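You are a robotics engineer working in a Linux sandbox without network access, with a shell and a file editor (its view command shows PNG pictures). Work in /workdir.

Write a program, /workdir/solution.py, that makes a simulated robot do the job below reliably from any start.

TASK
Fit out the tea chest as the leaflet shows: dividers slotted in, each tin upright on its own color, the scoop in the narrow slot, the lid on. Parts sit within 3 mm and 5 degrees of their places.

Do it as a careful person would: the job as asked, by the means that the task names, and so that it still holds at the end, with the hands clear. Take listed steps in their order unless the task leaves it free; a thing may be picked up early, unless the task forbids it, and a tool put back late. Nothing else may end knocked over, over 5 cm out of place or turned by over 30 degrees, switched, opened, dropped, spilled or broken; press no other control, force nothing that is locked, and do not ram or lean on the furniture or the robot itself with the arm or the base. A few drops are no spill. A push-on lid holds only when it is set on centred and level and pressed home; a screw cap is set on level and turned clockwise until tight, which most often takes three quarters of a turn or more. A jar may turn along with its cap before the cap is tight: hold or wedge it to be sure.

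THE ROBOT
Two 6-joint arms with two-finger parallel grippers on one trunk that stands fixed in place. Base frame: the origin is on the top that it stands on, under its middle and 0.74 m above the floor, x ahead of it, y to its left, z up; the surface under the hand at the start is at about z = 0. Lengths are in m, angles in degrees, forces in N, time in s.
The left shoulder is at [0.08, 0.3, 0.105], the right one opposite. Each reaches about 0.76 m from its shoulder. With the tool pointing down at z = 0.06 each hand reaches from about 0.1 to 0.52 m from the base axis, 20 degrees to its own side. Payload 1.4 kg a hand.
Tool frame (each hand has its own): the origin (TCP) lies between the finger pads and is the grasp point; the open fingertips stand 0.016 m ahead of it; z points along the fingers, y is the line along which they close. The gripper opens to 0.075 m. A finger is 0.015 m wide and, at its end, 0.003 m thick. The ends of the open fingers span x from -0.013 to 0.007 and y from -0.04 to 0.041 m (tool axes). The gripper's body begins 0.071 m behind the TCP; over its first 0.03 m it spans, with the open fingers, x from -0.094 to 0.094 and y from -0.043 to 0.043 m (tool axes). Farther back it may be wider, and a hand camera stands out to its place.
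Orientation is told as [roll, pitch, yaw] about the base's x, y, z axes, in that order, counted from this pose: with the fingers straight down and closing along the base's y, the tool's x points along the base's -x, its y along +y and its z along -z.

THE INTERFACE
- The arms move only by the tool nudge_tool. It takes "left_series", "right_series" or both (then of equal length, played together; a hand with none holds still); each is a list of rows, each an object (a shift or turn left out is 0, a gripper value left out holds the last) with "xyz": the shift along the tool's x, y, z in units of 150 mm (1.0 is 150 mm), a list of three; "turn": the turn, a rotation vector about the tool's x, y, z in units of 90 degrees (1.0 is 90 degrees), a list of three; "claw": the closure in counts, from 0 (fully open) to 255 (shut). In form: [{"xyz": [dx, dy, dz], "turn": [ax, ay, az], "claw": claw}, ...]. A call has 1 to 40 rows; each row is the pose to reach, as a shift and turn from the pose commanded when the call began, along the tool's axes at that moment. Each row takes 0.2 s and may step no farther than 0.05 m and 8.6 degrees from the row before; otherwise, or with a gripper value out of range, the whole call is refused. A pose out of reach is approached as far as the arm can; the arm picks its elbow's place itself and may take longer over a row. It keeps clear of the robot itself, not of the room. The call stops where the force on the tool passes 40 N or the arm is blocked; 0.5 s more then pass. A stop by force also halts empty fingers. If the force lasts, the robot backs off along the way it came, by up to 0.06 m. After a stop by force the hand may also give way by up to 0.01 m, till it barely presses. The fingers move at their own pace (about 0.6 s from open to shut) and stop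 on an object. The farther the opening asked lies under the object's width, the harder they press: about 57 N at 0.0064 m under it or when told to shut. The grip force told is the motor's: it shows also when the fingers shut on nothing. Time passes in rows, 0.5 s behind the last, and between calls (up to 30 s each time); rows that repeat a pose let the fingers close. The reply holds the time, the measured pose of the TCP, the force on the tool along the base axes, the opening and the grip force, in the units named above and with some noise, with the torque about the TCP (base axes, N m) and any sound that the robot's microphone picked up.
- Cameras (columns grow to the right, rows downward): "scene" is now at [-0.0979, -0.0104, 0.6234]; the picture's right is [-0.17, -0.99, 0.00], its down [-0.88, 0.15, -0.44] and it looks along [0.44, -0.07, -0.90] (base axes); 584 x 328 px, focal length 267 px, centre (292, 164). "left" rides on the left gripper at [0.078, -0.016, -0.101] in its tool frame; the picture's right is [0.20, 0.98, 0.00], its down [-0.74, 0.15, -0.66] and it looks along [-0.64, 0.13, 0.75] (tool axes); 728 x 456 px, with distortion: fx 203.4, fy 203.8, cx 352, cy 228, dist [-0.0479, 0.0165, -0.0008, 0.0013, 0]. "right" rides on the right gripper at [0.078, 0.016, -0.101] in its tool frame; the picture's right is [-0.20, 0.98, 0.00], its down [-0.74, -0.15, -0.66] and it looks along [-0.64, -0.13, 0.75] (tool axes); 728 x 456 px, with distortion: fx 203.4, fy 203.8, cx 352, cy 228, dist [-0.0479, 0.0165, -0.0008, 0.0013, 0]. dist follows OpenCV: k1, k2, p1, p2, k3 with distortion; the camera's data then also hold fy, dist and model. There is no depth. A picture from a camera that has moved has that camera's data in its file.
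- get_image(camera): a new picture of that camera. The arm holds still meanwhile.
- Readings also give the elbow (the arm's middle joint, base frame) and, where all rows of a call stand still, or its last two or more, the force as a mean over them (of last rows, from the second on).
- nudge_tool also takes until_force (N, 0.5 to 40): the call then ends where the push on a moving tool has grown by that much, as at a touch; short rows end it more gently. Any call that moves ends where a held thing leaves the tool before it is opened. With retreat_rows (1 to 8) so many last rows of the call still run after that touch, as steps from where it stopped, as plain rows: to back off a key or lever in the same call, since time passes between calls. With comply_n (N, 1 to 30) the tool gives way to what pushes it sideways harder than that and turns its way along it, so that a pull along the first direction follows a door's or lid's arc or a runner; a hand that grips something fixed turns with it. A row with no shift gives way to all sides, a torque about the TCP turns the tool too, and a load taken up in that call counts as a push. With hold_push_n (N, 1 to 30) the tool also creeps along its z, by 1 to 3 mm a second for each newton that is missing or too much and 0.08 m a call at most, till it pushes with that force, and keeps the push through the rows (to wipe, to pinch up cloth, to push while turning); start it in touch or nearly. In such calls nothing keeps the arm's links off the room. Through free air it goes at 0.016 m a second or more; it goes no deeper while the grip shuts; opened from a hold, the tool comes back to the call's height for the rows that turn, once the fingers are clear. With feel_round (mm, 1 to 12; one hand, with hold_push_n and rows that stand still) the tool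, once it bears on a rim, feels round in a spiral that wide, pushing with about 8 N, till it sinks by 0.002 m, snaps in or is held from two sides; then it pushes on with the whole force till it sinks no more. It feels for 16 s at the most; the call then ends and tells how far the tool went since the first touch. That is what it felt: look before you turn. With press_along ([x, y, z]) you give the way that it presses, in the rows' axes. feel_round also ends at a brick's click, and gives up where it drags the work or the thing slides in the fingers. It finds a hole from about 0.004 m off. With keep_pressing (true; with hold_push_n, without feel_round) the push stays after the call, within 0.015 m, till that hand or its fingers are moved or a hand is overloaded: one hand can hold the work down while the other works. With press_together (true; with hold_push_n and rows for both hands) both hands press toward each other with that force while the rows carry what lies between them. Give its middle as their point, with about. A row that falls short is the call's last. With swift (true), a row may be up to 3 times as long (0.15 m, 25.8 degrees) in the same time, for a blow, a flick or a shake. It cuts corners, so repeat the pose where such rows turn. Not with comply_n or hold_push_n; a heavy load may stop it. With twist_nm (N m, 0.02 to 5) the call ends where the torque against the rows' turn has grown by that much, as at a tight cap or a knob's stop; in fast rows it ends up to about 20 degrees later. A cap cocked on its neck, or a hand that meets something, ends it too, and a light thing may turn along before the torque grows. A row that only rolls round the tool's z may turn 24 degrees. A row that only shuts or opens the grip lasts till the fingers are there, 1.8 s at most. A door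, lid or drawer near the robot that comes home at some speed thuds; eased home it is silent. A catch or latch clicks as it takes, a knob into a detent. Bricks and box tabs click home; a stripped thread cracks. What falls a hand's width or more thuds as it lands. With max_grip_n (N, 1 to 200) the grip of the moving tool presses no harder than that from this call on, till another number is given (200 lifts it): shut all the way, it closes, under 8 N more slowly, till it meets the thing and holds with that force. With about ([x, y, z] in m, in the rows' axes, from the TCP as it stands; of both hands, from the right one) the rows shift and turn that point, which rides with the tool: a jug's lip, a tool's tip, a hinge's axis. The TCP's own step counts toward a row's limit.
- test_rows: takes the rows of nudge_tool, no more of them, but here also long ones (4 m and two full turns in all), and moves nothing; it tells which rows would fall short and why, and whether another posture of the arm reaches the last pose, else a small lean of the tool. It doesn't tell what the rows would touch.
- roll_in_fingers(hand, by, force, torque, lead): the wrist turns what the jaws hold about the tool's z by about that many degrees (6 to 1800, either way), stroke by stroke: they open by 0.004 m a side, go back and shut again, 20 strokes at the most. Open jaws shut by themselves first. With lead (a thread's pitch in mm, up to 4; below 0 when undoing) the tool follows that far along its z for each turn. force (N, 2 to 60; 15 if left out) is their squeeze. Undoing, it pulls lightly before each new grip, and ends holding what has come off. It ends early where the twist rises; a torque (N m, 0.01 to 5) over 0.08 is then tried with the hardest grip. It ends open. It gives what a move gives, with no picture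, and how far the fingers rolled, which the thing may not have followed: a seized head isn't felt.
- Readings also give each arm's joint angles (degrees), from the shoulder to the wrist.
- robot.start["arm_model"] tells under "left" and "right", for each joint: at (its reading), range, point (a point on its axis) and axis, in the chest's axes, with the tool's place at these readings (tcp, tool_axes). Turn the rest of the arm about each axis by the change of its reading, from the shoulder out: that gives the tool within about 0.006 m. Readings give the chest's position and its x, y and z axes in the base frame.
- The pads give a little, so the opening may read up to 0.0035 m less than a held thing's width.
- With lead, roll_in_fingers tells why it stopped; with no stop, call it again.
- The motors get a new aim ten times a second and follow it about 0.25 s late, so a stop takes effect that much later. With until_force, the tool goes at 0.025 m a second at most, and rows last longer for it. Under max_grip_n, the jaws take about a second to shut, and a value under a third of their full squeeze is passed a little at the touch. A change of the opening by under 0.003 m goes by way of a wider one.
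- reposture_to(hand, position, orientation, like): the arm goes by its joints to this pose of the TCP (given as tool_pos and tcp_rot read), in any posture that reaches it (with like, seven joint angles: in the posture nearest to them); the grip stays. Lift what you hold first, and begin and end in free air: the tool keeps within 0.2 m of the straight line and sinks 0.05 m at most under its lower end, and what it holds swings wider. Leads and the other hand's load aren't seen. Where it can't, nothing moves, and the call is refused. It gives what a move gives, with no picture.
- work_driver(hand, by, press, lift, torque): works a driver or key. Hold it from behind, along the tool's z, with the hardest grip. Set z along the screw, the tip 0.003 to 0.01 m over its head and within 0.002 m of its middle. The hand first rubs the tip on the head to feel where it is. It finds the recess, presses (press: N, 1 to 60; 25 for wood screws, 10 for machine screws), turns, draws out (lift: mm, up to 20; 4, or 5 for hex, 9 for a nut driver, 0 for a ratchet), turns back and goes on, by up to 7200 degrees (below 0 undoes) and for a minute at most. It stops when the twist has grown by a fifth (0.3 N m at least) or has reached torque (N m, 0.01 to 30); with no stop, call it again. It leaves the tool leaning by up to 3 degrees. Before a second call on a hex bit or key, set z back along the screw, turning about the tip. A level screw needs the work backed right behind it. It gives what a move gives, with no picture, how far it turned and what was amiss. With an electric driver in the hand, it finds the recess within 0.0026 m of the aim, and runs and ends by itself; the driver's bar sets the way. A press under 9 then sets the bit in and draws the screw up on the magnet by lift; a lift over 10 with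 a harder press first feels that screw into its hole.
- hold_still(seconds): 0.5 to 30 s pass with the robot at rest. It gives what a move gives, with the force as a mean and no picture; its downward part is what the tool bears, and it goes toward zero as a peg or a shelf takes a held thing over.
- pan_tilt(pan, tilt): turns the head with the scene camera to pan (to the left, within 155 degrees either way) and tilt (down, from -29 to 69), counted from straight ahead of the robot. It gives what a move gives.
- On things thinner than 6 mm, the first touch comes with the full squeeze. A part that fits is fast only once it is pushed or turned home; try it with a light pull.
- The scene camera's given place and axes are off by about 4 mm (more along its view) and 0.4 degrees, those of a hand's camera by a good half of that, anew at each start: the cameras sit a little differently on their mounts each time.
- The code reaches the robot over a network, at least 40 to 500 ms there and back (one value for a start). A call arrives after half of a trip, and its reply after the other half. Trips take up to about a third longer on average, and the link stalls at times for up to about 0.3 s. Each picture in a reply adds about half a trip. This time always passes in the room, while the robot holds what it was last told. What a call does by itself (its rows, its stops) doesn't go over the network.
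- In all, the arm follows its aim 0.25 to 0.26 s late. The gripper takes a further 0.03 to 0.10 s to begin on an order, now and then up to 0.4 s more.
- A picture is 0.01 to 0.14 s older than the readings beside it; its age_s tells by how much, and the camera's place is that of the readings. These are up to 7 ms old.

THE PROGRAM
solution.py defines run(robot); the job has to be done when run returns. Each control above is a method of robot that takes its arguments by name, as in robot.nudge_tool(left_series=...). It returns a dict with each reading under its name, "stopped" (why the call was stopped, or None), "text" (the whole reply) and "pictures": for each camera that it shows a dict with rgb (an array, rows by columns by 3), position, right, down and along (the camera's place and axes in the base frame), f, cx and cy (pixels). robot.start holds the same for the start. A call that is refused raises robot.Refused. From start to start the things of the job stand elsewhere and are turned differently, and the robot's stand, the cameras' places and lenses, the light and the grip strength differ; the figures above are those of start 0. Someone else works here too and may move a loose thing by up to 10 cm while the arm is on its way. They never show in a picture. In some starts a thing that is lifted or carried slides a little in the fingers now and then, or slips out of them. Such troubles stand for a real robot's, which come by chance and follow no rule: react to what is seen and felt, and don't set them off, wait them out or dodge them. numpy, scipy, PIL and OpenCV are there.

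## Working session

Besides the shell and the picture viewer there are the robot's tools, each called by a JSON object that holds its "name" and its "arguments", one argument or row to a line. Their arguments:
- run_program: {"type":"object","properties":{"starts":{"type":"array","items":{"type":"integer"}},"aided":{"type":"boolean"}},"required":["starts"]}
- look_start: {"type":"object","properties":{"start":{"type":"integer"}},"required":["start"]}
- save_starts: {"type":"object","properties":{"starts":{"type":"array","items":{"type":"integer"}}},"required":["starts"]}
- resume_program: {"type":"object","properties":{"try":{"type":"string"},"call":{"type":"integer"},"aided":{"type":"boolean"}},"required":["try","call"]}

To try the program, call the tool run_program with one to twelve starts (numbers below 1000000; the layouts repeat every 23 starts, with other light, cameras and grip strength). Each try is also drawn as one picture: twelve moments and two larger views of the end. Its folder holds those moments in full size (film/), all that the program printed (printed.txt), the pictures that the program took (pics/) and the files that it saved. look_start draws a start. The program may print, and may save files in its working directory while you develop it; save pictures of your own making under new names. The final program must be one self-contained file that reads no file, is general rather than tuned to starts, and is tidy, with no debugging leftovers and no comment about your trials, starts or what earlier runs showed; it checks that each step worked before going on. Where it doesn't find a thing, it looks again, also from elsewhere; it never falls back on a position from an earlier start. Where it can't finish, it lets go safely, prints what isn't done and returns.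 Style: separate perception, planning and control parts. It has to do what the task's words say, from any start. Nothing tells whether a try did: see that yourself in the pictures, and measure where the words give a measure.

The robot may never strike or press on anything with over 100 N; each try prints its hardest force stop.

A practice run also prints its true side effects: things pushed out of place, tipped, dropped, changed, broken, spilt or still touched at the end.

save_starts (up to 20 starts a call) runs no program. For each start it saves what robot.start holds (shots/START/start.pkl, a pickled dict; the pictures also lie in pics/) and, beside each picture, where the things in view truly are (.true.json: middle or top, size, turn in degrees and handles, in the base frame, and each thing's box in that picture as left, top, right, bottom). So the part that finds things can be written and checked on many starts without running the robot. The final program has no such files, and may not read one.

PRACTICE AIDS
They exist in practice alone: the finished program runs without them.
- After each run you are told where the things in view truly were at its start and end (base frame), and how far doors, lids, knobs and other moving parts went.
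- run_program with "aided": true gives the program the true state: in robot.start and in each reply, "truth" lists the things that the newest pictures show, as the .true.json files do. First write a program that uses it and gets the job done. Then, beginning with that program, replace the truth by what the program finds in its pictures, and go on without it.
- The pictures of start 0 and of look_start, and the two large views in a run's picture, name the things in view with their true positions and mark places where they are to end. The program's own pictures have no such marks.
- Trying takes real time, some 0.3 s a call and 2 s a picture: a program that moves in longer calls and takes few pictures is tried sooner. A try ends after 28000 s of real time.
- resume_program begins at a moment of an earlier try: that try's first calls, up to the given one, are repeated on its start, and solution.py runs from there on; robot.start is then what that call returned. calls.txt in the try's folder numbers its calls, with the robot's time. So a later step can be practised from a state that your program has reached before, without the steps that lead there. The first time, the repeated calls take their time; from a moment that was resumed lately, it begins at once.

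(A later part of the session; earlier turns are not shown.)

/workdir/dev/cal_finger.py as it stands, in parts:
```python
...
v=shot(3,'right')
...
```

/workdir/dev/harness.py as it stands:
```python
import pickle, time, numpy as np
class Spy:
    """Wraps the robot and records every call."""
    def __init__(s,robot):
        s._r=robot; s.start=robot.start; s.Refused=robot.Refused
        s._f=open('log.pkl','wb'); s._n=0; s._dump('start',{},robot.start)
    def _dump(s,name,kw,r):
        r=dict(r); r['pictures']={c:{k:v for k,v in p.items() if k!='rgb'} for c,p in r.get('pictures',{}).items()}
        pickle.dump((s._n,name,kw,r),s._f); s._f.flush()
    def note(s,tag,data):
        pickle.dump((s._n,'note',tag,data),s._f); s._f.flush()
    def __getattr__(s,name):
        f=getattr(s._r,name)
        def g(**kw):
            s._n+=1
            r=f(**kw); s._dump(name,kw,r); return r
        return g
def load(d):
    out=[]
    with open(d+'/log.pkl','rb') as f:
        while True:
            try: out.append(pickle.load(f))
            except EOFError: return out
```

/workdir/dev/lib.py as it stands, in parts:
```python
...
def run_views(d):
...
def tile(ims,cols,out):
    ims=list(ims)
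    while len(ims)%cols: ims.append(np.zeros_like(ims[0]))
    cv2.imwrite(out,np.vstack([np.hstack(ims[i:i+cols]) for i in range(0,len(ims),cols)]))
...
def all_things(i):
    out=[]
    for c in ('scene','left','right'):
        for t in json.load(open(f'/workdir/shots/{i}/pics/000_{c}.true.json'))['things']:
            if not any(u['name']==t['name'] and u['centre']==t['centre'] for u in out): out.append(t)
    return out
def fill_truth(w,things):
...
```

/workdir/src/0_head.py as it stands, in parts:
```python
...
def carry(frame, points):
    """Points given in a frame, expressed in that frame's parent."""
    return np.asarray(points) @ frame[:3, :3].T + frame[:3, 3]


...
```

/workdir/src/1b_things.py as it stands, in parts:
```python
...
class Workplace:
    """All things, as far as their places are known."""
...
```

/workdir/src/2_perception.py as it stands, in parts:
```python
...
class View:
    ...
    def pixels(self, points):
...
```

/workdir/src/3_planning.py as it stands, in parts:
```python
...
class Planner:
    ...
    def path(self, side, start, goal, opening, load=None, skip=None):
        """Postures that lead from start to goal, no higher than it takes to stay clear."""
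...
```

```bash
cd /workdir
python - <<'EOF'
import sys; sys.path.insert(0,'dev')
from lib import *
ims=[]
for d in sorted(glob.glob('runs/009_*')+glob.glob('runs/010_*'))[:18]:
    i=int(d.split('start')[1]); v=run_views(d)[0]; w=Workplace(); fill_truth(w,all_things(i%23))
    u=v.pixels(carry(w.rest.pose,[0,0,.025])); im=cv2.getRectSubPix(v.pic['rgb'][:,:,::-1].copy(),(96,72),tuple(float(x) for x in u))
    ims.append(cv2.resize(im,(300,225),interpolation=cv2.INTER_CUBIC))
tile(ims,6,'view/a.png')
EOF
```

```text
(no output)
```

View /workdir/view/a.png

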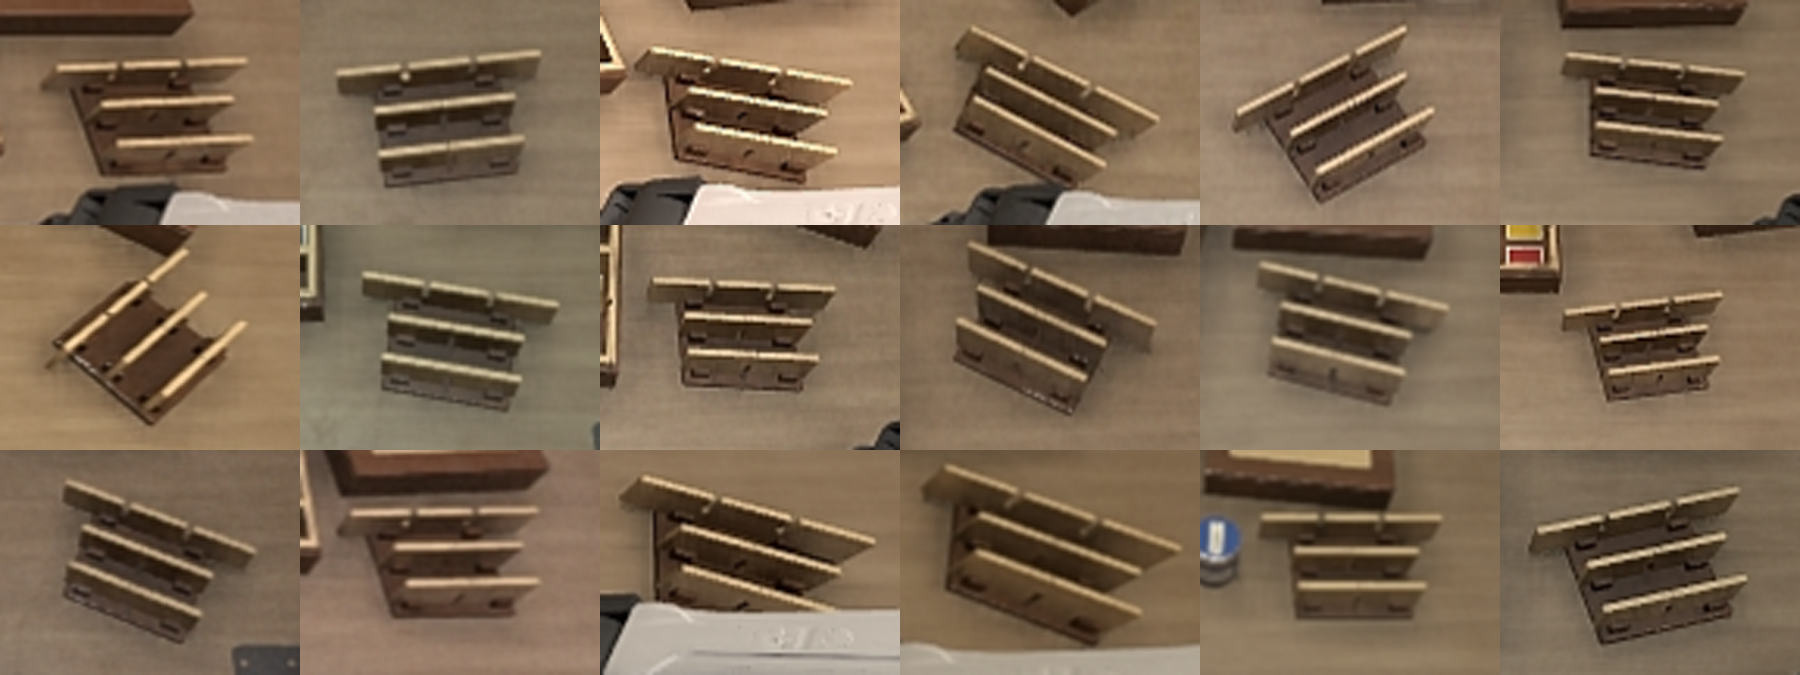

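```bash
cd /workdir && ls . src dev runs | head -120 && cat src/0_head.py src/1_parts.py
```

```text
.:
dev
pics
runs
shots
solution.py
src
start0
view

dev:
__pycache__
cal.py
cal2.py
cal_chest.py
cal_finger.py
chest.pkl
col.py
harness.py
kin.py
lib.py
mask_r.npy
mont.py
probe.py
t1.py
t2.py
t3.py
t4.py
t5.py
t6.py
t7.py
vis.py

runs:
003_start8
004_start8
005_start8
006_start8
007_start8
008_start0
008_start1
009_start23
009_start24
009_start25
009_start26
009_start27
009_start28
009_start29
009_start30
009_start31
009_start32
009_start33
009_start34
010_start35
010_start36
010_start37
010_start38
010_start39
010_start40
010_start41
010_start42
010_start43
010_start44
010_start45

src:
0_head.py
1_parts.py
1b_things.py
2_perception.py
3_planning.py
4_control.py
"""Fits out the tea chest: dividers, tins, scoop and lid, in the leaflet's order.

The scene camera finds the things roughly.  Every grasp and every fit is then steered by a hand
camera, which measures the part and the chest in the same picture, so that the errors of the
arm's readings drop out.  Poses are 4 x 4 matrices in the base frame; lengths are in metres.
"""
from collections import namedtuple

import cv2
import numpy as np
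from scipy.spatial.transform import Rotation

# ======================================================================================
# Geometry
# ======================================================================================

X, Y, Z = np.eye(3)
DEG = np.pi / 180
TOOL_DOWN = np.diag([-1.0, 1.0, -1.0])


def pose(rotation=None, position=None):
    result = np.eye(4)
    if rotation is not None:
        result[:3, :3] = rotation
    if position is not None:
        result[:3, 3] = position
    return result


def turn(vector):
    """Rotation matrix of a rotation vector."""
    return Rotation.from_rotvec(vector).as_matrix()


def turn_of(frame):
    """Rotation vector of a pose."""
    return Rotation.from_matrix(frame[:3, :3]).as_rotvec()


def upright(x=0.0, y=0.0, z=0.0, yaw=0.0):
    c, s = np.cos(yaw), np.sin(yaw)
    return np.array([[c, -s, 0, x], [s, c, 0, y], [0, 0, 1, z], [0, 0, 0, 1.0]])


def yaw_of(frame):
    return np.arctan2(frame[1, 0], frame[0, 0])


def lean_of(frame):
    """Angle between a pose's z axis and the vertical."""
    return np.arccos(np.clip(frame[2, 2], -1, 1))


def inverse(frame):
    return pose(frame[:3, :3].T, -frame[:3, :3].T @ frame[:3, 3])


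def carry(frame, points):
    """Points given in a frame, expressed in that frame's parent."""
    return np.asarray(points) @ frame[:3, :3].T + frame[:3, 3]


def shifted(frame, offset):
    return pose(frame[:3, :3], frame[:3, 3] + offset)


def blend(start, end, share):
    """The pose that lies a share of the way from start to end."""
    rotation = start[:3, :3] @ turn(share * turn_of(inverse(start) @ end))
    return pose(rotation, start[:3, 3] + share * (end[:3, 3] - start[:3, 3]))


def gap_between(a, b):
    """Distance and angle between two poses."""
    return np.linalg.norm(a[:3, 3] - b[:3, 3]), np.linalg.norm(turn_of(inverse(a) @ b))


def nearest_rotation(matrix):
    u, _, v = np.linalg.svd(matrix)
    return u @ v


def grid(xs, ys, zs):
    return np.stack(np.meshgrid(xs, ys, zs, indexing="ij"), -1).reshape(-1, 3).astype(float)


def circle(radius, z, count=48):
    angles = np.arange(count) * 2 * np.pi / count
    return np.stack([radius * np.cos(angles), radius * np.sin(angles), np.full(count, z)], 1)


def box(x0, x1, y0, y1, z0, z1):
    return np.sort([[x0, y0, z0], [x1, y1, z1]], 0)


def corners(solid):
    return grid(*solid.T)


def ramp(values, low, high):
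    return np.clip((values - low) / (high - low), 0, 1)

# ======================================================================================
# What the things look like.  Each has its origin in the middle of its foot.
# ======================================================================================

FLOOR, LEDGE, RIM = 0.008, 0.039, 0.046      # heights in the chest
PITCH, CELLS_Y, SLOT_Y = 0.057, 0.022, -0.0608
TIN_RADIUS, TIN_HEIGHT = 0.0235, 0.060
DIVIDER_HEIGHT, DIVIDER_HALF = 0.038, 0.0025
REST_PITCH, REST_TOP = 0.036, 0.008
LID_TOP, KNOB_TOP, KNOB_RADIUS = 0.0415, 0.064, 0.011
HANDLE_HALF, HANDLE_TOP = 0.0065, 0.016

# The leaflet's cells, as (column, row), in the order of its steps.
CELLS = {"blue": (1, 1), "green": (0, 1), "red": (-1, 1),
         "black": (1, -1), "purple": (0, -1), "yellow": (-1, -1)}

# Mixes of red, green and blue (relative to the table) in which a thing stands out.
PALE = np.array([1, 1, 1]) / 3
TINTS = {"red": np.array([0.9, -0.5, -0.4]), "green": np.array([-0.9, 1.0, -0.1]),
         "blue": np.array([-0.6, -0.1, 0.7]), "yellow": np.array([0.4, 0.4, -0.8]),
         "purple": np.array([0.2, -1.0, 0.8]), "black": -PALE,
         "scoop": np.array([1.0, 0.1, -1.1])}


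def cell_centre(colour):
    column, row = CELLS[colour]
    return np.array([column * PITCH, CELLS_Y + row * PITCH / 2])


def line(start, end, side, tint=PALE, signed=True, spacing=0.004):
    """Samples of a straight edge: place, direction, the side on which the tint is stronger
    (if signed), tint and that flag, one row each."""
    start, end = np.array(start, float), np.array(end, float)
    length = np.linalg.norm(end - start)
    along = (end - start) / length
    count = int(length / spacing) + 1
    trim = min(0.0015, length / 3)
    steps = np.linspace(trim, length - trim, count) if count > 1 else np.array([length / 2])
    rest = np.tile(np.r_[along, side, tint, signed], (count, 1))
    return np.hstack([start + steps[:, None] * along, rest])


def rectangle(x, y, z, half_x, half_y, tint=PALE, signed=True):
    """A level outline whose inside has more of the tint."""
    return np.vstack(
        [line([x - half_x, y + s * half_y, z], [x + half_x, y + s * half_y, z], -s * Y, tint, signed)
         for s in (-1, 1)] +
        [line([x + s * half_x, y - half_y, z], [x + s * half_x, y + half_y, z], -s * X, tint, signed)
         for s in (-1, 1)])


def ring(radius, z, tint, side=None, count=48):
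    """A level circle that has more of the tint inside, or on the given side."""
    out = circle(1, 0, count)
    sides = -out if side is None else np.tile(side, (count, 1))
    return np.hstack([circle(radius, z, count), np.cross(Z, out), sides,
                      np.tile(np.r_[tint, 1], (count, 1))])


def rounded_block(x0, x1, half_y, z0, z1, corner, bevel):
    """Points on a block with round corners and softened upper and lower edges."""
    points = []
    for angle in np.linspace(0, np.pi / 2, 4):
        inset, rise = bevel * (1 - np.sin(angle)), bevel * (1 - np.cos(angle))
        for z in (z0 + rise, z1 - rise):
            rim = circle(corner - inset, z, 24)
            rim[:, 0] += np.where(rim[:, 0] > 0, x1 - corner, x0 + corner)
            rim[:, 1] += np.where(rim[:, 1] > 0, half_y - corner, corner - half_y)
            points.append(rim)
    return np.vstack(points)


class Shape:
    """A thing's look: fixed edges, rounded lumps (points, tint) whose outlines depend on the
    view, and the boxes that hide its edges."""

    def __init__(self, edges=(), lumps=(), solids=()):
        self.edges = np.vstack([np.zeros((0, 13)), *edges])
        self.lumps = list(lumps)
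        self.solids = np.array(solids).reshape(-1, 2, 3)

    def moved(self, frame):
        """The same shape set into another by a pose that turns it by quarter turns only."""
        edges = self.edges.copy()
        edges[:, :3] = carry(frame, edges[:, :3])
        edges[:, 3:6] = edges[:, 3:6] @ frame[:3, :3].T
        edges[:, 6:9] = edges[:, 6:9] @ frame[:3, :3].T
        return Shape([edges], [(carry(frame, points), tint) for points, tint in self.lumps],
                     [np.sort(carry(frame, solid), 0) for solid in self.solids])

    def __add__(self, other):
        return Shape([self.edges, other.edges], self.lumps + other.lumps,
                     [*self.solids, *other.solids])


def chest_shape(filled=()):
    """The chest; the patches of the filled cells are covered."""
    inner, back, front, groove = 0.0832, 0.0767, -0.0327, 0.003
    lip_x, lip_y, slot_x, slot_half = 0.0899, 0.0834, 0.0874, 0.0201
    top = RIM - 0.0004
    edges = [rectangle(0, 0, top, lip_x, lip_y),
             rectangle(0, 0, LEDGE, 0.095, 0.0885, -PALE),
             rectangle(0, 0, 0, 0.095, 0.0885, -PALE),
             rectangle(0, SLOT_Y, top, slot_x, slot_half, -PALE)]
    for colour in CELLS:
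        if colour not in filled:
            edges += [rectangle(*cell_centre(colour), FLOOR, 0.0222, 0.0222),
                      rectangle(*cell_centre(colour), FLOOR, 0.0195, 0.0195, -PALE)]
    walls = [(s * X, s * inner * X, Y, [front, CELLS_Y, back]) for s in (-1, 1)]
    walls += [(s * Y, y * Y, X, [-inner, -PITCH / 2, PITCH / 2, inner])
              for s, y in ((1, back), (-1, front))]
    for out, face, along, stops in walls:
        for i, (a, b) in enumerate(zip(stops, stops[1:])):
            a, b = a + groove * (i > 0), b - groove * (i < len(stops) - 2)
            edges.append(line(face + a * along + top * Z, face + b * along + top * Z, out))
        for stop in stops[1:-1]:
            for s in (-1, 1):
                mouth = face + (stop + s * groove) * along + top * Z
                edges += [line(mouth, mouth + 0.004 * out, s * along),
                          line(mouth, mouth - 0.033 * Z, s * along)]
    solids = [box(-0.095, 0.095, -0.0885, 0.0885, 0, FLOOR),
              box(-lip_x, lip_x, back, lip_y, 0, top),
              box(-lip_x, lip_x, SLOT_Y + slot_half, front, 0, top),
              box(-lip_x, lip_x, -lip_y, SLOT_Y - slot_half, 0, top)]
    for s in (-1, 1):
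        solids += [box(s * inner, s * lip_x, front, lip_y, 0, top),
                   box(s * slot_x, s * lip_x, -lip_y, lip_y, 0, top),
                   box(s * lip_x, s * 0.095, -0.0885, 0.0885, 0, LEDGE),
                   box(-0.095, 0.095, s * lip_y, s * 0.0885, 0, LEDGE)]
    return Shape(edges, solids=solids)


def divider_shape(half_length, top_notches=(), bottom_notches=()):
    half, top, notch = DIVIDER_HALF, DIVIDER_HEIGHT, 0.003

    def pieces(notches):
        stops = [-half_length] + [x + s * notch for x in notches for s in (-1, 1)] + [half_length]
        return list(zip(stops[::2], stops[1::2]))

    edges, solids = [], []
    for a, b in pieces(top_notches):
        edges += [line([a, s * half, top], [b, s * half, top], -s * Y, spacing=0.002) for s in (-1, 1)]
        edges += [line([x, -half, top], [x, half, top], s * X, spacing=0.001)
                  for x, s in ((a, 1), (b, -1))]
        solids.append(box(a, b, -half, half, top / 2, top))
    for a, b in pieces(bottom_notches):
        edges += [line([a, s * half, 0], [b, s * half, 0], Z, signed=False) for s in (-1, 1)]
        solids.append(box(a, b, -half, half, 0, top / 2))
    for s in (-1, 1):
        end = s * half_length
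        edges += [line([end, y, 0], [end, y, top], -s * X, signed=False, spacing=0.003)
                  for y in (-half, half)]
        edges.append(line([end, -half, 0], [end, half, 0], Z, signed=False, spacing=0.0015))
    solids.append(box(-half_length, half_length, -half, half, top / 2 - 0.001, top / 2 + 0.001))
    return Shape(edges, solids=solids)


def rest_shape():
    edges = [rectangle(0, 0, z, 0.055, 0.05, -PALE) for z in (0.001, REST_TOP - 0.001)]
    return Shape(edges, solids=[box(-0.055, 0.055, -0.05, 0.05, 0, REST_TOP - 0.001)])


def tin_shape(colour):
    tint, band, body = TINTS[colour], 0.044, 0.0233
    cap = np.vstack([circle(TIN_RADIUS, band), circle(TIN_RADIUS, TIN_HEIGHT)])
    can = np.vstack([circle(body, 0.0034), circle(body, band + 0.002)])
    core = [box(-0.021, 0.021, -0.009, 0.009, 0, TIN_HEIGHT - 0.001),
            box(-0.009, 0.009, -0.021, 0.021, 0, TIN_HEIGHT - 0.001),
            box(-0.016, 0.016, -0.016, 0.016, 0, TIN_HEIGHT - 0.001)]
    return Shape([ring(0.0223, TIN_HEIGHT, tint), ring(TIN_RADIUS, band, tint, -Z)],
                 [(can, tint), (cap, None)], core)


def scoop_shape():
    tint = TINTS["scoop"]
    handle = rounded_block(-0.075, 0.034, HANDLE_HALF, 0, HANDLE_TOP, 0.004, 0.003)
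    bowl = rounded_block(0.028, 0.075, 0.015, 0, 0.018, 0.01, 0.002)
    return Shape(lumps=[(handle, tint), (bowl, tint)])


def lid_shape():
    edges = [rectangle(0, 0, LID_TOP, 0.0713, 0.0648),
             rectangle(0, 0, 0.04, 0.095, 0.0885, -PALE, signed=False),
             rectangle(0, 0, 0, 0.095, 0.0885, -PALE)]
    return Shape(edges, solids=[box(-0.095, 0.095, -0.0885, 0.0885, 0, 0.04)])


# A finger's section at several depths along the tool: (z, thickness, least x, greatest x).
FINGER = [(0.016, 0.003, -0.008, 0.007), (-0.010, 0.0058, -0.027, 0.008),
          (-0.050, 0.023, -0.062, 0.009), (-0.072, 0.025, -0.094, 0.009)]
HAND_BODY = box(-0.094, 0.012, -0.047, 0.047, -0.105, -0.065)
HAND_MOTOR = box(-0.078, -0.010, -0.034, 0.034, -0.20, -0.105)
HAND_CAMERA = box(0.062, 0.100, -0.036, 0.036, -0.125, -0.088)


def finger_pieces(opening):
    """The corner points of the convex pieces of both fingers, in the tool frame."""
    pieces = []
    for side in (-1, 1):
        sections = [grid([x0, x1], [side * opening / 2, side * (opening / 2 + thick)], [z])
                    for z, thick, x0, x1 in FINGER]
        pieces += [np.vstack(pair) for pair in zip(sections, sections[1:])]
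    return pieces


def finger_shape(side):
    """The outline of the open fingers as the camera of that hand sees it."""
    lines = [([-0.0432, 0.0376, -0.046], [-0.0076, 0.0376, 0.016], Y),
             ([-0.0424, -0.0374, -0.0362], [-0.0069, -0.0374, 0.012], -Y),
             ([-0.002, 0.0277, -0.0706], [-0.002, 0.0013, -0.0706], -Z)]
    for s in (-1, 1):
        lines += [([0.007, s * 0.0424, -0.009], [0.007, s * 0.0604, -0.053], -s * Y),
                  ([0.007, s * 0.04, 0.0098], [0.007, s * 0.04285, -0.006], -s * Y)]
    mirror = np.array([1, -side, 1])
    return Shape([line(mirror * a, mirror * b, mirror * dark, -PALE, spacing=0.002) for a, b, dark in lines])


def finger_points(opening):
    depths = [0.016, 0.012, 0.008, 0.004, 0, -0.005, -0.01, -0.016, -0.023, -0.031, -0.04, -0.05, -0.06]
    table = np.array(FINGER[::-1])
    points = []
    for z in depths:
        thick, x0, x1 = (np.interp(z, table[:, 0], column) for column in table.T[1:])
        ys = np.outer([-1, 1], [opening / 2, opening / 2 + thick]).ravel()
        points.append(grid(np.linspace(x0, x1, 4), ys, [z]))
    return np.vstack(points)


def hull_points(solid, spacing):
    """Points on the faces of a box."""
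    points = grid(*[np.linspace(a, b, int(np.ceil((b - a) / spacing)) + 1) for a, b in solid.T])
    return points[np.isclose(points[:, None], solid).any((1, 2))]


HAND_POINTS = np.vstack([hull_points(solid, 0.04) for solid in (HAND_BODY, HAND_MOTOR, HAND_CAMERA)])
ARM_RADIUS = 0.035


def block(solid, rounding=0.0):
    """A box with rounded upright edges, as middle, half sizes and that radius."""
    return np.r_[solid.mean(0), np.ptp(solid, axis=0) / 2, rounding]


def post(radius, z0, z1):
    return block(box(-radius, radius, -radius, radius, z0, z1), radius)


TRUNK = [(upright(), np.array([post(0.025, 0, 0.7), post(0.045, 0, 0.05)]))] + [
    (upright(0.06, y), np.array([post(0.042, 0, 0.14), block(box(-0.036, 0.036, -0.1, 0.1, -0.01, 0.004))]))
    for y in (-0.3, 0.3)]
CLUTTER = [(upright(), np.array([block(box(-1, 1, -1.5, 1.5, -0.1, 0.02))]))]
```

```bash
cd /workdir && cat src/1b_things.py src/2_perception.py
```

```text
# ======================================================================================
# The things of the job
# ======================================================================================

PICK_RISE = 0.04      # a hand looks at a part from this far above its grip
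RELEASE = 0.005       # the fingers open by this much to let go in the chest
RELAY_COST = 2.5


class Thing:
    """Something on the table.  What stands in it (parts with their seats) moves along with it."""

    def __init__(self, name, shape, pattern, blocks, turns=(0,)):
        self.name, self.shape, self.pattern = name, shape, pattern
        self.blocks, self.turns = np.array(blocks), np.array(turns)
        self.pose = None
        self.contents = {}

    def move_to(self, frame):
        self.pose = frame
        for part, seat in self.contents.items():
            part.pose = frame @ seat

    def outline(self):
        """Points on the thing's surface."""
        points = []
        for row in self.blocks:
            if row[6]:
                points += [circle(row[6], z, 12) + row[:3] for z in (-row[5], 0, row[5])]
            else:
                points.append(hull_points(np.array([row[:3] - row[3:6], row[:3] + row[3:6]]), 0.02))
        return np.vstack(points)


class Part(Thing):
    """A thing that goes into the chest.  It sinks by depth into its seat there; the fingers
    come to it with the given opening and find it that wide."""

    def __init__(self, name, shape, pattern, blocks, turns, grips, width, opening, seat, depth):
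        super().__init__(name, shape, pattern, blocks, turns)
        self.grips = np.array([tool for tool, _ in grips])
        self.grip_costs = [cost for _, cost in grips]
        self.width, self.opening, self.seat, self.depth = width, opening, seat, depth


def grips_at(x, z, yaws, tilts):
    """Tool poses with their costs.  The middle of the fingers' last 16 mm is at (x, 0, z); the
    hand's camera is toward the yaw, and the hand leans toward its camera by the tilt."""
    return [(upright(x, 0, z, yaw * DEG) @ pose(turn(tilt * DEG * Y) @ np.diag([1.0, -1, -1]))
             @ pose(position=-0.008 * Z), (tilt / (24 if tilt > 0 else 16)) ** 2)
            for yaw in yaws for tilt in tilts]


def divider(name, half_length, grip_x, seat, **notches):
    shape = divider_shape(half_length, **notches)
    blocks = [block(box(-half_length, half_length, -DIVIDER_HALF, DIVIDER_HALF, 0, DIVIDER_HEIGHT))]
    grips = grips_at(grip_x, DIVIDER_HEIGHT - 0.009, [0], range(-24, 37, 6))
    return Part(name, shape, None, blocks, (0, np.pi), grips, 2 * DIVIDER_HALF, 0.028, seat, RIM - FLOOR)


def tin(colour):
    grips = grips_at(0, TIN_HEIGHT - 0.01, [0], range(-12, 49, 6))
    return Part(colour + " tin", tin_shape(colour), None, [post(TIN_RADIUS, 0, TIN_HEIGHT)],
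                np.radians(range(0, 360, 12)), grips, 2 * TIN_RADIUS, 0.068,
                upright(*cell_centre(colour), FLOOR), RIM - FLOOR)


def scoop():
    blocks = [block(box(-0.075, 0.03, -HANDLE_HALF, HANDLE_HALF, 0, HANDLE_TOP)),
              block(box(0.028, 0.075, -0.015, 0.015, 0, 0.018))]
    return Part("scoop", scoop_shape(), None, blocks, (0,), grips_at(0, 0.011, [0, 180], range(-12, 31, 6)),
                2 * HANDLE_HALF, 0.036, upright(0, SLOT_Y, FLOOR), RIM - FLOOR)


def lid():
    blocks = [block(box(-0.095, 0.095, -0.0885, 0.0885, 0, LID_TOP)), post(KNOB_RADIUS, LID_TOP, KNOB_TOP)]
    grips = grips_at(0, KNOB_TOP - 0.009, range(0, 180, 30), range(-8, 33, 8))
    return Part("lid", lid_shape(), None, blocks, (0, np.pi), grips, 2 * KNOB_RADIUS, 0.05,
                upright(0, 0, LEDGE), FLOOR + TIN_HEIGHT - LEDGE)


class Workplace:
    """All things, as far as their places are known."""

    def __init__(self):
        chest = chest_shape()
        self.chest = Thing("chest", chest, None, [block(solid) for solid in chest.solids])
        self.rest = Thing("divider rest", rest_shape(), None, [block(box(-0.055, 0.055, -0.05, 0.05, 0, 0.02))])
        self.dividers = [divider("long divider", 0.086, 0, upright(0, CELLS_Y, FLOOR),
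                                 top_notches=(-PITCH / 2, PITCH / 2))]
        self.dividers += [divider(f"{order} short divider", 0.0575, -0.024,
                                  upright(s * PITCH / 2, CELLS_Y, FLOOR, np.pi / 2), bottom_notches=(0,))
                          for order, s in (("first", -1), ("second", 1))]
        self.rest.contents = {part: upright(0, (1 - i) * REST_PITCH, REST_TOP)
                              for i, part in enumerate(self.dividers)}
        self.tins = [tin(colour) for colour in CELLS]
        self.scoop, self.lid = scoop(), lid()
        self.parts = self.dividers + self.tins + [self.scoop, self.lid]
        self.leaflets = []

    def obstacles(self, skip=None):
        things = [self.chest, self.rest, *self.parts, *self.leaflets]
        return [(thing.pose, thing.blocks) for thing in things if thing is not skip and thing.pose is not None]


def leaflet():
    steps = [block(box(0.5 * z, 0.19, -0.21, 0.21, z, z + 0.03)) for z in np.arange(0, 0.26, 0.03)]
    return Thing("leaflet", None, None, steps)

# ======================================================================================
# Perception
# ======================================================================================

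Fit = namedtuple("Fit", "pose support points")


class View:
    """A picture with its camera.  Its colours are counted relative to the table's."""

    TABLE = grid(np.arange(0.0, 0.52, 0.008), np.arange(-0.6, 0.6, 0.008), [0.0])

    def __init__(self, picture):
        axes = np.array([picture["right"], picture["down"], picture["along"]], float).T
        self.pose = pose(nearest_rotation(axes), picture["position"])
        self.focal = np.array([picture["f"], picture.get("fy", picture["f"])], float)
        self.centre = np.array([picture["cx"], picture["cy"]], float)
        self.distortion = picture.get("dist", [0.0] * 5)
        self.rgb = cv2.GaussianBlur(np.asarray(picture["rgb"], np.float32), (0, 0), 0.6)
        self.size = np.array(self.rgb.shape[1::-1])
        self.blocked = np.zeros(self.rgb.shape[:2], np.uint8)
        self._relative = None
        self._maps = {}

    def rays(self, points):
        """Undistorted picture coordinates of points, and their depths."""
        local = carry(inverse(self.pose), points)
        return local[..., :2] / np.maximum(local[..., 2:], 1e-3), local[..., 2]

    def pixels(self, points):
        flat = np.clip(self.rays(points)[0], -4, 4)
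        x, y = flat[..., 0], flat[..., 1]
        k1, k2, p1, p2, k3 = self.distortion
        r2 = x * x + y * y
        gain = 1 + r2 * (k1 + r2 * (k2 + r2 * k3))
        bent = np.stack([x * gain + 2 * p1 * x * y + p2 * (r2 + 2 * x * x),
                         y * gain + p1 * (r2 + 2 * y * y) + 2 * p2 * x * y], -1)
        return bent * self.focal + self.centre

    def shows(self, points, blocked=None):
        """Which points lie in the picture and aren't behind something that was marked."""
        pixels = np.rint(self.pixels(points)).astype(int)
        inside = ((pixels >= 3) & (pixels < self.size - 3)).all(-1) & (self.rays(points)[1] > 0.02)
        pixels = np.clip(pixels, 0, self.size - 1)
        blocked = self.blocked if blocked is None else blocked
        return inside & (blocked[pixels[..., 1], pixels[..., 0]] == 0)

    def covered(self, bodies, margin=2):
        """The blocked pixels, together with those near the outlines of convex bodies."""
        blocked = self.blocked.copy()
        for points in bodies:
            points = points[self.rays(points)[1] > 0.005]
            if len(points) < 3:
                continue
            hull = points[cv2.convexHull(self.rays(points)[0].astype(np.float32), returnPoints=False)[:, 0]]
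            shares = np.linspace(0, 1, 6, endpoint=False)[:, None]
            rim = hull[:, None] + shares * (np.roll(hull, -1, 0) - hull)[:, None]
            outline = np.clip(self.pixels(rim.reshape(-1, 3)), -4000, 4000).round().astype(np.int32)
            cv2.fillPoly(blocked, [outline], 1)
            cv2.polylines(blocked, [outline], True, 1, 2 * margin + 1)
        return blocked

    def block_hand(self, tool, opening, margin=4):
        pieces = finger_pieces(opening) + [corners(HAND_BODY), corners(HAND_MOTOR)]
        self.blocked = self.covered([carry(tool, piece) for piece in pieces], margin)

    @property
    def relative(self):
        if self._relative is None:
            spots = np.rint(self.pixels(self.TABLE[self.shows(self.TABLE)])).astype(int)
            colours = self.rgb[spots[:, 1], spots[:, 0]] if len(spots) > 50 else self.rgb.reshape(-1, 3)
            self._relative = (self.rgb + 8) / (np.median(colours, 0).astype(np.float32) + 8)
        return self._relative

    def likeness(self, name):
        """A picture of how much each pixel looks like a colour or a material."""
        if not self._maps:
            logs = np.log(self.relative)
            a, b, light = logs[..., 0] - logs[..., 1], logs[..., 2] - logs[..., 1], logs.mean(2)
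            neutral = ramp(a, 0.04, -0.03) * ramp(a, -0.32, -0.22) * ramp(b, -0.02, 0.06) * ramp(b, 0.42, 0.3)
            self._maps = {
                "red": ramp(a, 0.25, 0.5) * ramp(b, 0.45, 0.3),
                "green": ramp(a, -0.2, -0.4) * ramp(b, 0.12, -0.02),
                "blue": ramp(b - a, 0.45, 0.75) * ramp(a, 0.0, -0.15) * ramp(b, 0.1, 0.25),
                "yellow": ramp(b, -0.3, -0.55) * ramp(a, 0.25, 0.15) * ramp(a, -0.25, -0.15),
                "purple": ramp(b, 0.28, 0.5) * ramp(a, -0.02, 0.1),
                "black": neutral * ramp(light, -0.3, -0.6),
                "white": neutral * ramp(light, -0.2, 0.1),
                "scoop": ramp(a - b, 0.15, 0.35) * ramp(a, 0.03, 0.1) * ramp(b, -0.06, -0.16),
                "walnut": ramp(a, 0.03, 0.12) * ramp(light, -0.15, -0.4) * ramp(a, 0.55, 0.4),
                "maple": ramp(light, -0.1, 0.25) * ramp(b, 0.05, -0.03) * ramp(b, -0.35, -0.25)
                * ramp(a, 0.14, 0.08) * ramp(a, -0.14, -0.08),
                "table": ramp(np.hypot(a, b), 0.16, 0.08) * ramp(light, -0.6, -0.35),
            }
        return self._maps[name]


def hidden_by(solids, points, eye, slack=0.0004):
    """Which points are hidden from the eye by boxes."""
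    if not len(solids) or not len(points):
        return np.zeros(len(points), bool)
    way = eye - points
    way = np.where(np.abs(way) < 1e-9, 1e-9, way)[:, None]
    a = (solids[:, 0] + slack - points[:, None]) / way
    b = (solids[:, 1] - slack - points[:, None]) / way
    enter, leave = np.minimum(a, b).max(2), np.maximum(a, b).min(2)
    return ((leave > np.maximum(enter, 0)) & (enter < 1)).any(1)


def lump_outlines(view, shape, frame, spacing=0.003):
    """Edge samples along the outer outline of a shape's lumps, in the shape's frame."""
    hulls = []
    for points, _ in shape.lumps:
        flat = view.rays(carry(frame, points))[0].astype(np.float32)
        order = cv2.convexHull(flat, returnPoints=False)[:, 0]
        hulls.append((points[order], flat[order]))
    found = [np.zeros((0, 13))]
    for i, (points, tint) in enumerate(shape.lumps):
        if tint is None:
            continue
        rim = np.vstack([hulls[i][0], hulls[i][0][:1]])
        lengths = np.linalg.norm(np.diff(rim, axis=0), axis=1)
        ends = np.cumsum(lengths)
        marks = np.arange(spacing / 2, ends[-1], spacing)
        piece = np.searchsorted(ends, marks)
        along = (rim[piece + 1] - rim[piece]) / lengths[piece, None]
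        places = rim[piece + 1] - (ends[piece] - marks)[:, None] * along
        keep = np.ones(len(places), bool)
        flat = view.rays(carry(frame, places))[0]
        for other, (_, outline) in enumerate(hulls):
            if other != i:
                keep &= [cv2.pointPolygonTest(outline, (float(x), float(y)), True) < -0.008 for x, y in flat]
        found.append(np.hstack([places, along, points.mean(0) - places,
                                np.tile(np.r_[tint, 1], (len(places), 1))])[keep])
    return np.vstack(found)


def match_edges(view, edges, frame, radius):
    """Looks across each edge sample for the edge in the picture.  Gives the pixel found, the
    edge's normal there and its contrast."""
    places = carry(frame, edges[:, :3])
    here = view.pixels(places)
    tangent = view.pixels(places + 1e-4 * edges[:, 3:6] @ frame[:3, :3].T) - here
    length = np.linalg.norm(tangent, axis=1, keepdims=True)
    tangent /= length + 1e-12
    normal = tangent[:, ::-1] * [-1, 1]
    side = view.pixels(places + 1e-4 * edges[:, 6:9] @ frame[:3, :3].T) - here
    normal *= np.where((side * normal).sum(1) < 0, -1, 1)[:, None]

    steps = np.arange(-radius - 1, radius + 1.01, 0.5)
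    profile = 0
    for offset in (-1, 0, 1):
        spots = ((here + offset * tangent)[:, None] + steps[:, None] * normal[:, None]).astype(np.float32)
        profile = profile + cv2.remap(view.relative, spots, None, cv2.INTER_CUBIC) / 3
    profile = np.einsum("nsc,nc->ns", profile, edges[:, 9:12])
    slope, steps = profile[:, 2:] - profile[:, :-2], steps[1:-1]
    slope = np.where(edges[:, 12:] > 0, slope, np.abs(slope))
    peak = (slope[:, 1:-1] >= slope[:, :-2]) & (slope[:, 1:-1] > slope[:, 2:])
    merit = np.sqrt(np.maximum(slope[:, 1:-1], 0)) * np.exp(-0.5 * (steps[1:-1] / radius) ** 2)
    best, rows = np.argmax(merit * peak, 1) + 1, np.arange(len(edges))
    a, b, c = slope[rows, best - 1], slope[rows, best], slope[rows, best + 1]
    offsets = steps[best] + 0.25 * np.clip((a - c) / np.minimum(a - 2 * b + c, -1e-9), -1, 1)
    return here + offsets[:, None] * normal, normal, b * peak[rows, best - 1]


def fit_shape(view, shape, guess, spread, radii=(6, 4, 2.5, 1.5, 1.5), pivot=None, start=None,
              blocked=None, walls=None):
    """Moves a shape till its edges lie on those in the picture.

    spread holds how far it may be from the guess (three shifts, three turns, in the axes of the
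    pivot); start is the first such offset to try; walls, a pose with boxes, may hide edges.
    The support of the result is the share of the visible edges that were found in place.
    """
    pivot = guess if pivot is None else pivot
    stiffness = np.diag(1 / np.square(spread))
    offset = np.zeros(6) if start is None else np.array(start, float)
    link, eye = inverse(pivot) @ guess, view.pose[:3, 3]

    def placed():
        return pivot @ pose(turn(offset[3:]), offset[:3]) @ link

    for radius in radii:
        frame = placed()
        edges = shape.edges[~hidden_by(shape.solids, shape.edges[:, :3], carry(inverse(frame), eye))]
        edges = np.vstack([edges, lump_outlines(view, shape, frame)])
        places = carry(frame, edges[:, :3])
        seen = view.shows(places, blocked)
        if walls is not None:
            back = inverse(walls[0])
            seen &= ~hidden_by(walls[1], carry(back, places), carry(back, eye))
        if seen.sum() < 12:
            return Fit(guess, 0.0, 0)
        edges, places = edges[seen], places[seen]
        found, normal, contrast = match_edges(view, edges, frame, radius)
        trust = ramp(contrast, 0.015, 0.1)
        here = view.pixels(places)
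        pull = np.stack([((view.pixels(places + 1e-5 * axis) - here) * normal).sum(1) / 1e-5
                         for axis in pivot[:3, :3].T], 1)
        arms = carry(inverse(pivot), places) - offset[:3]
        jacobian = np.hstack([pull, np.cross(arms, pull)])
        misfit = ((here - found) * normal).sum(1)
        for scale in (0.8, 0.5, 0.35, 0.35):
            weight = trust / (1 + (misfit / (scale * radius)) ** 2) ** 2 / (0.3 * radius) ** 2
            change = -np.linalg.solve(jacobian.T @ (jacobian * weight[:, None]) + stiffness,
                                      jacobian.T @ (weight * misfit) + stiffness @ offset)
            offset += change
            misfit += jacobian @ change
    agreeing = int(((np.abs(misfit) < 0.7) & (contrast > 0.03)).sum())
    return Fit(placed(), agreeing / len(edges), agreeing)


def scan(view, pattern, area, step, yaws, count=3, blocked=None):
    """Slides a pattern over an area of the table (least and greatest x and y).  A pattern lists
    likenesses, each with a weight and the spots where it's expected.  Gives the best scores
    with their poses."""
    pad = int(max(np.hypot(*points.T[:2]).max() for _, _, points in pattern) / step) + 2
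    xs, ys = (np.arange(low - pad * step, high + (pad + 0.5) * step, step) for low, high in area)
    sights, layers = {}, []
    for name, weight, points in pattern:
        levels = np.round(points[:, 2] / 0.002) * 0.002
        for z in np.unique(levels):
            if z not in sights:
                plane = grid(xs, ys, [z]).reshape(len(xs), len(ys), 3)
                sights[z] = view.pixels(plane).astype(np.float32), view.shows(plane, blocked)
            layer = np.where(sights[z][1], cv2.remap(view.likeness(name), sights[z][0], None, cv2.INTER_LINEAR),
                             np.float32(0.3))
            layers.append((layer * np.float32(weight / len(points)), points[levels == z]))
    rows, columns = len(xs) - 2 * pad, len(ys) - 2 * pad
    scores = np.zeros((len(yaws), rows, columns), np.float32)
    for score, yaw in zip(scores, yaws):
        for layer, points in layers:
            for i, j in np.rint(carry(upright(yaw=yaw), points)[:, :2] / step).astype(int) + pad:
                score += layer[i:i + rows, j:j + columns]
    peaks, near = [], int(0.012 / step) + 1
    for _ in range(count):
        k, i, j = np.unravel_index(scores.argmax(), scores.shape)
        peaks.append((float(scores[k, i, j]), upright(xs[i + pad], ys[j + pad], 0, yaws[k])))
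        alike = np.cos(np.asarray(yaws) - yaws[k]) > np.cos(25 * DEG)
        scores[alike, max(i - near, 0):i + near, max(j - near, 0):j + near] = -np.inf
    return peaks
```

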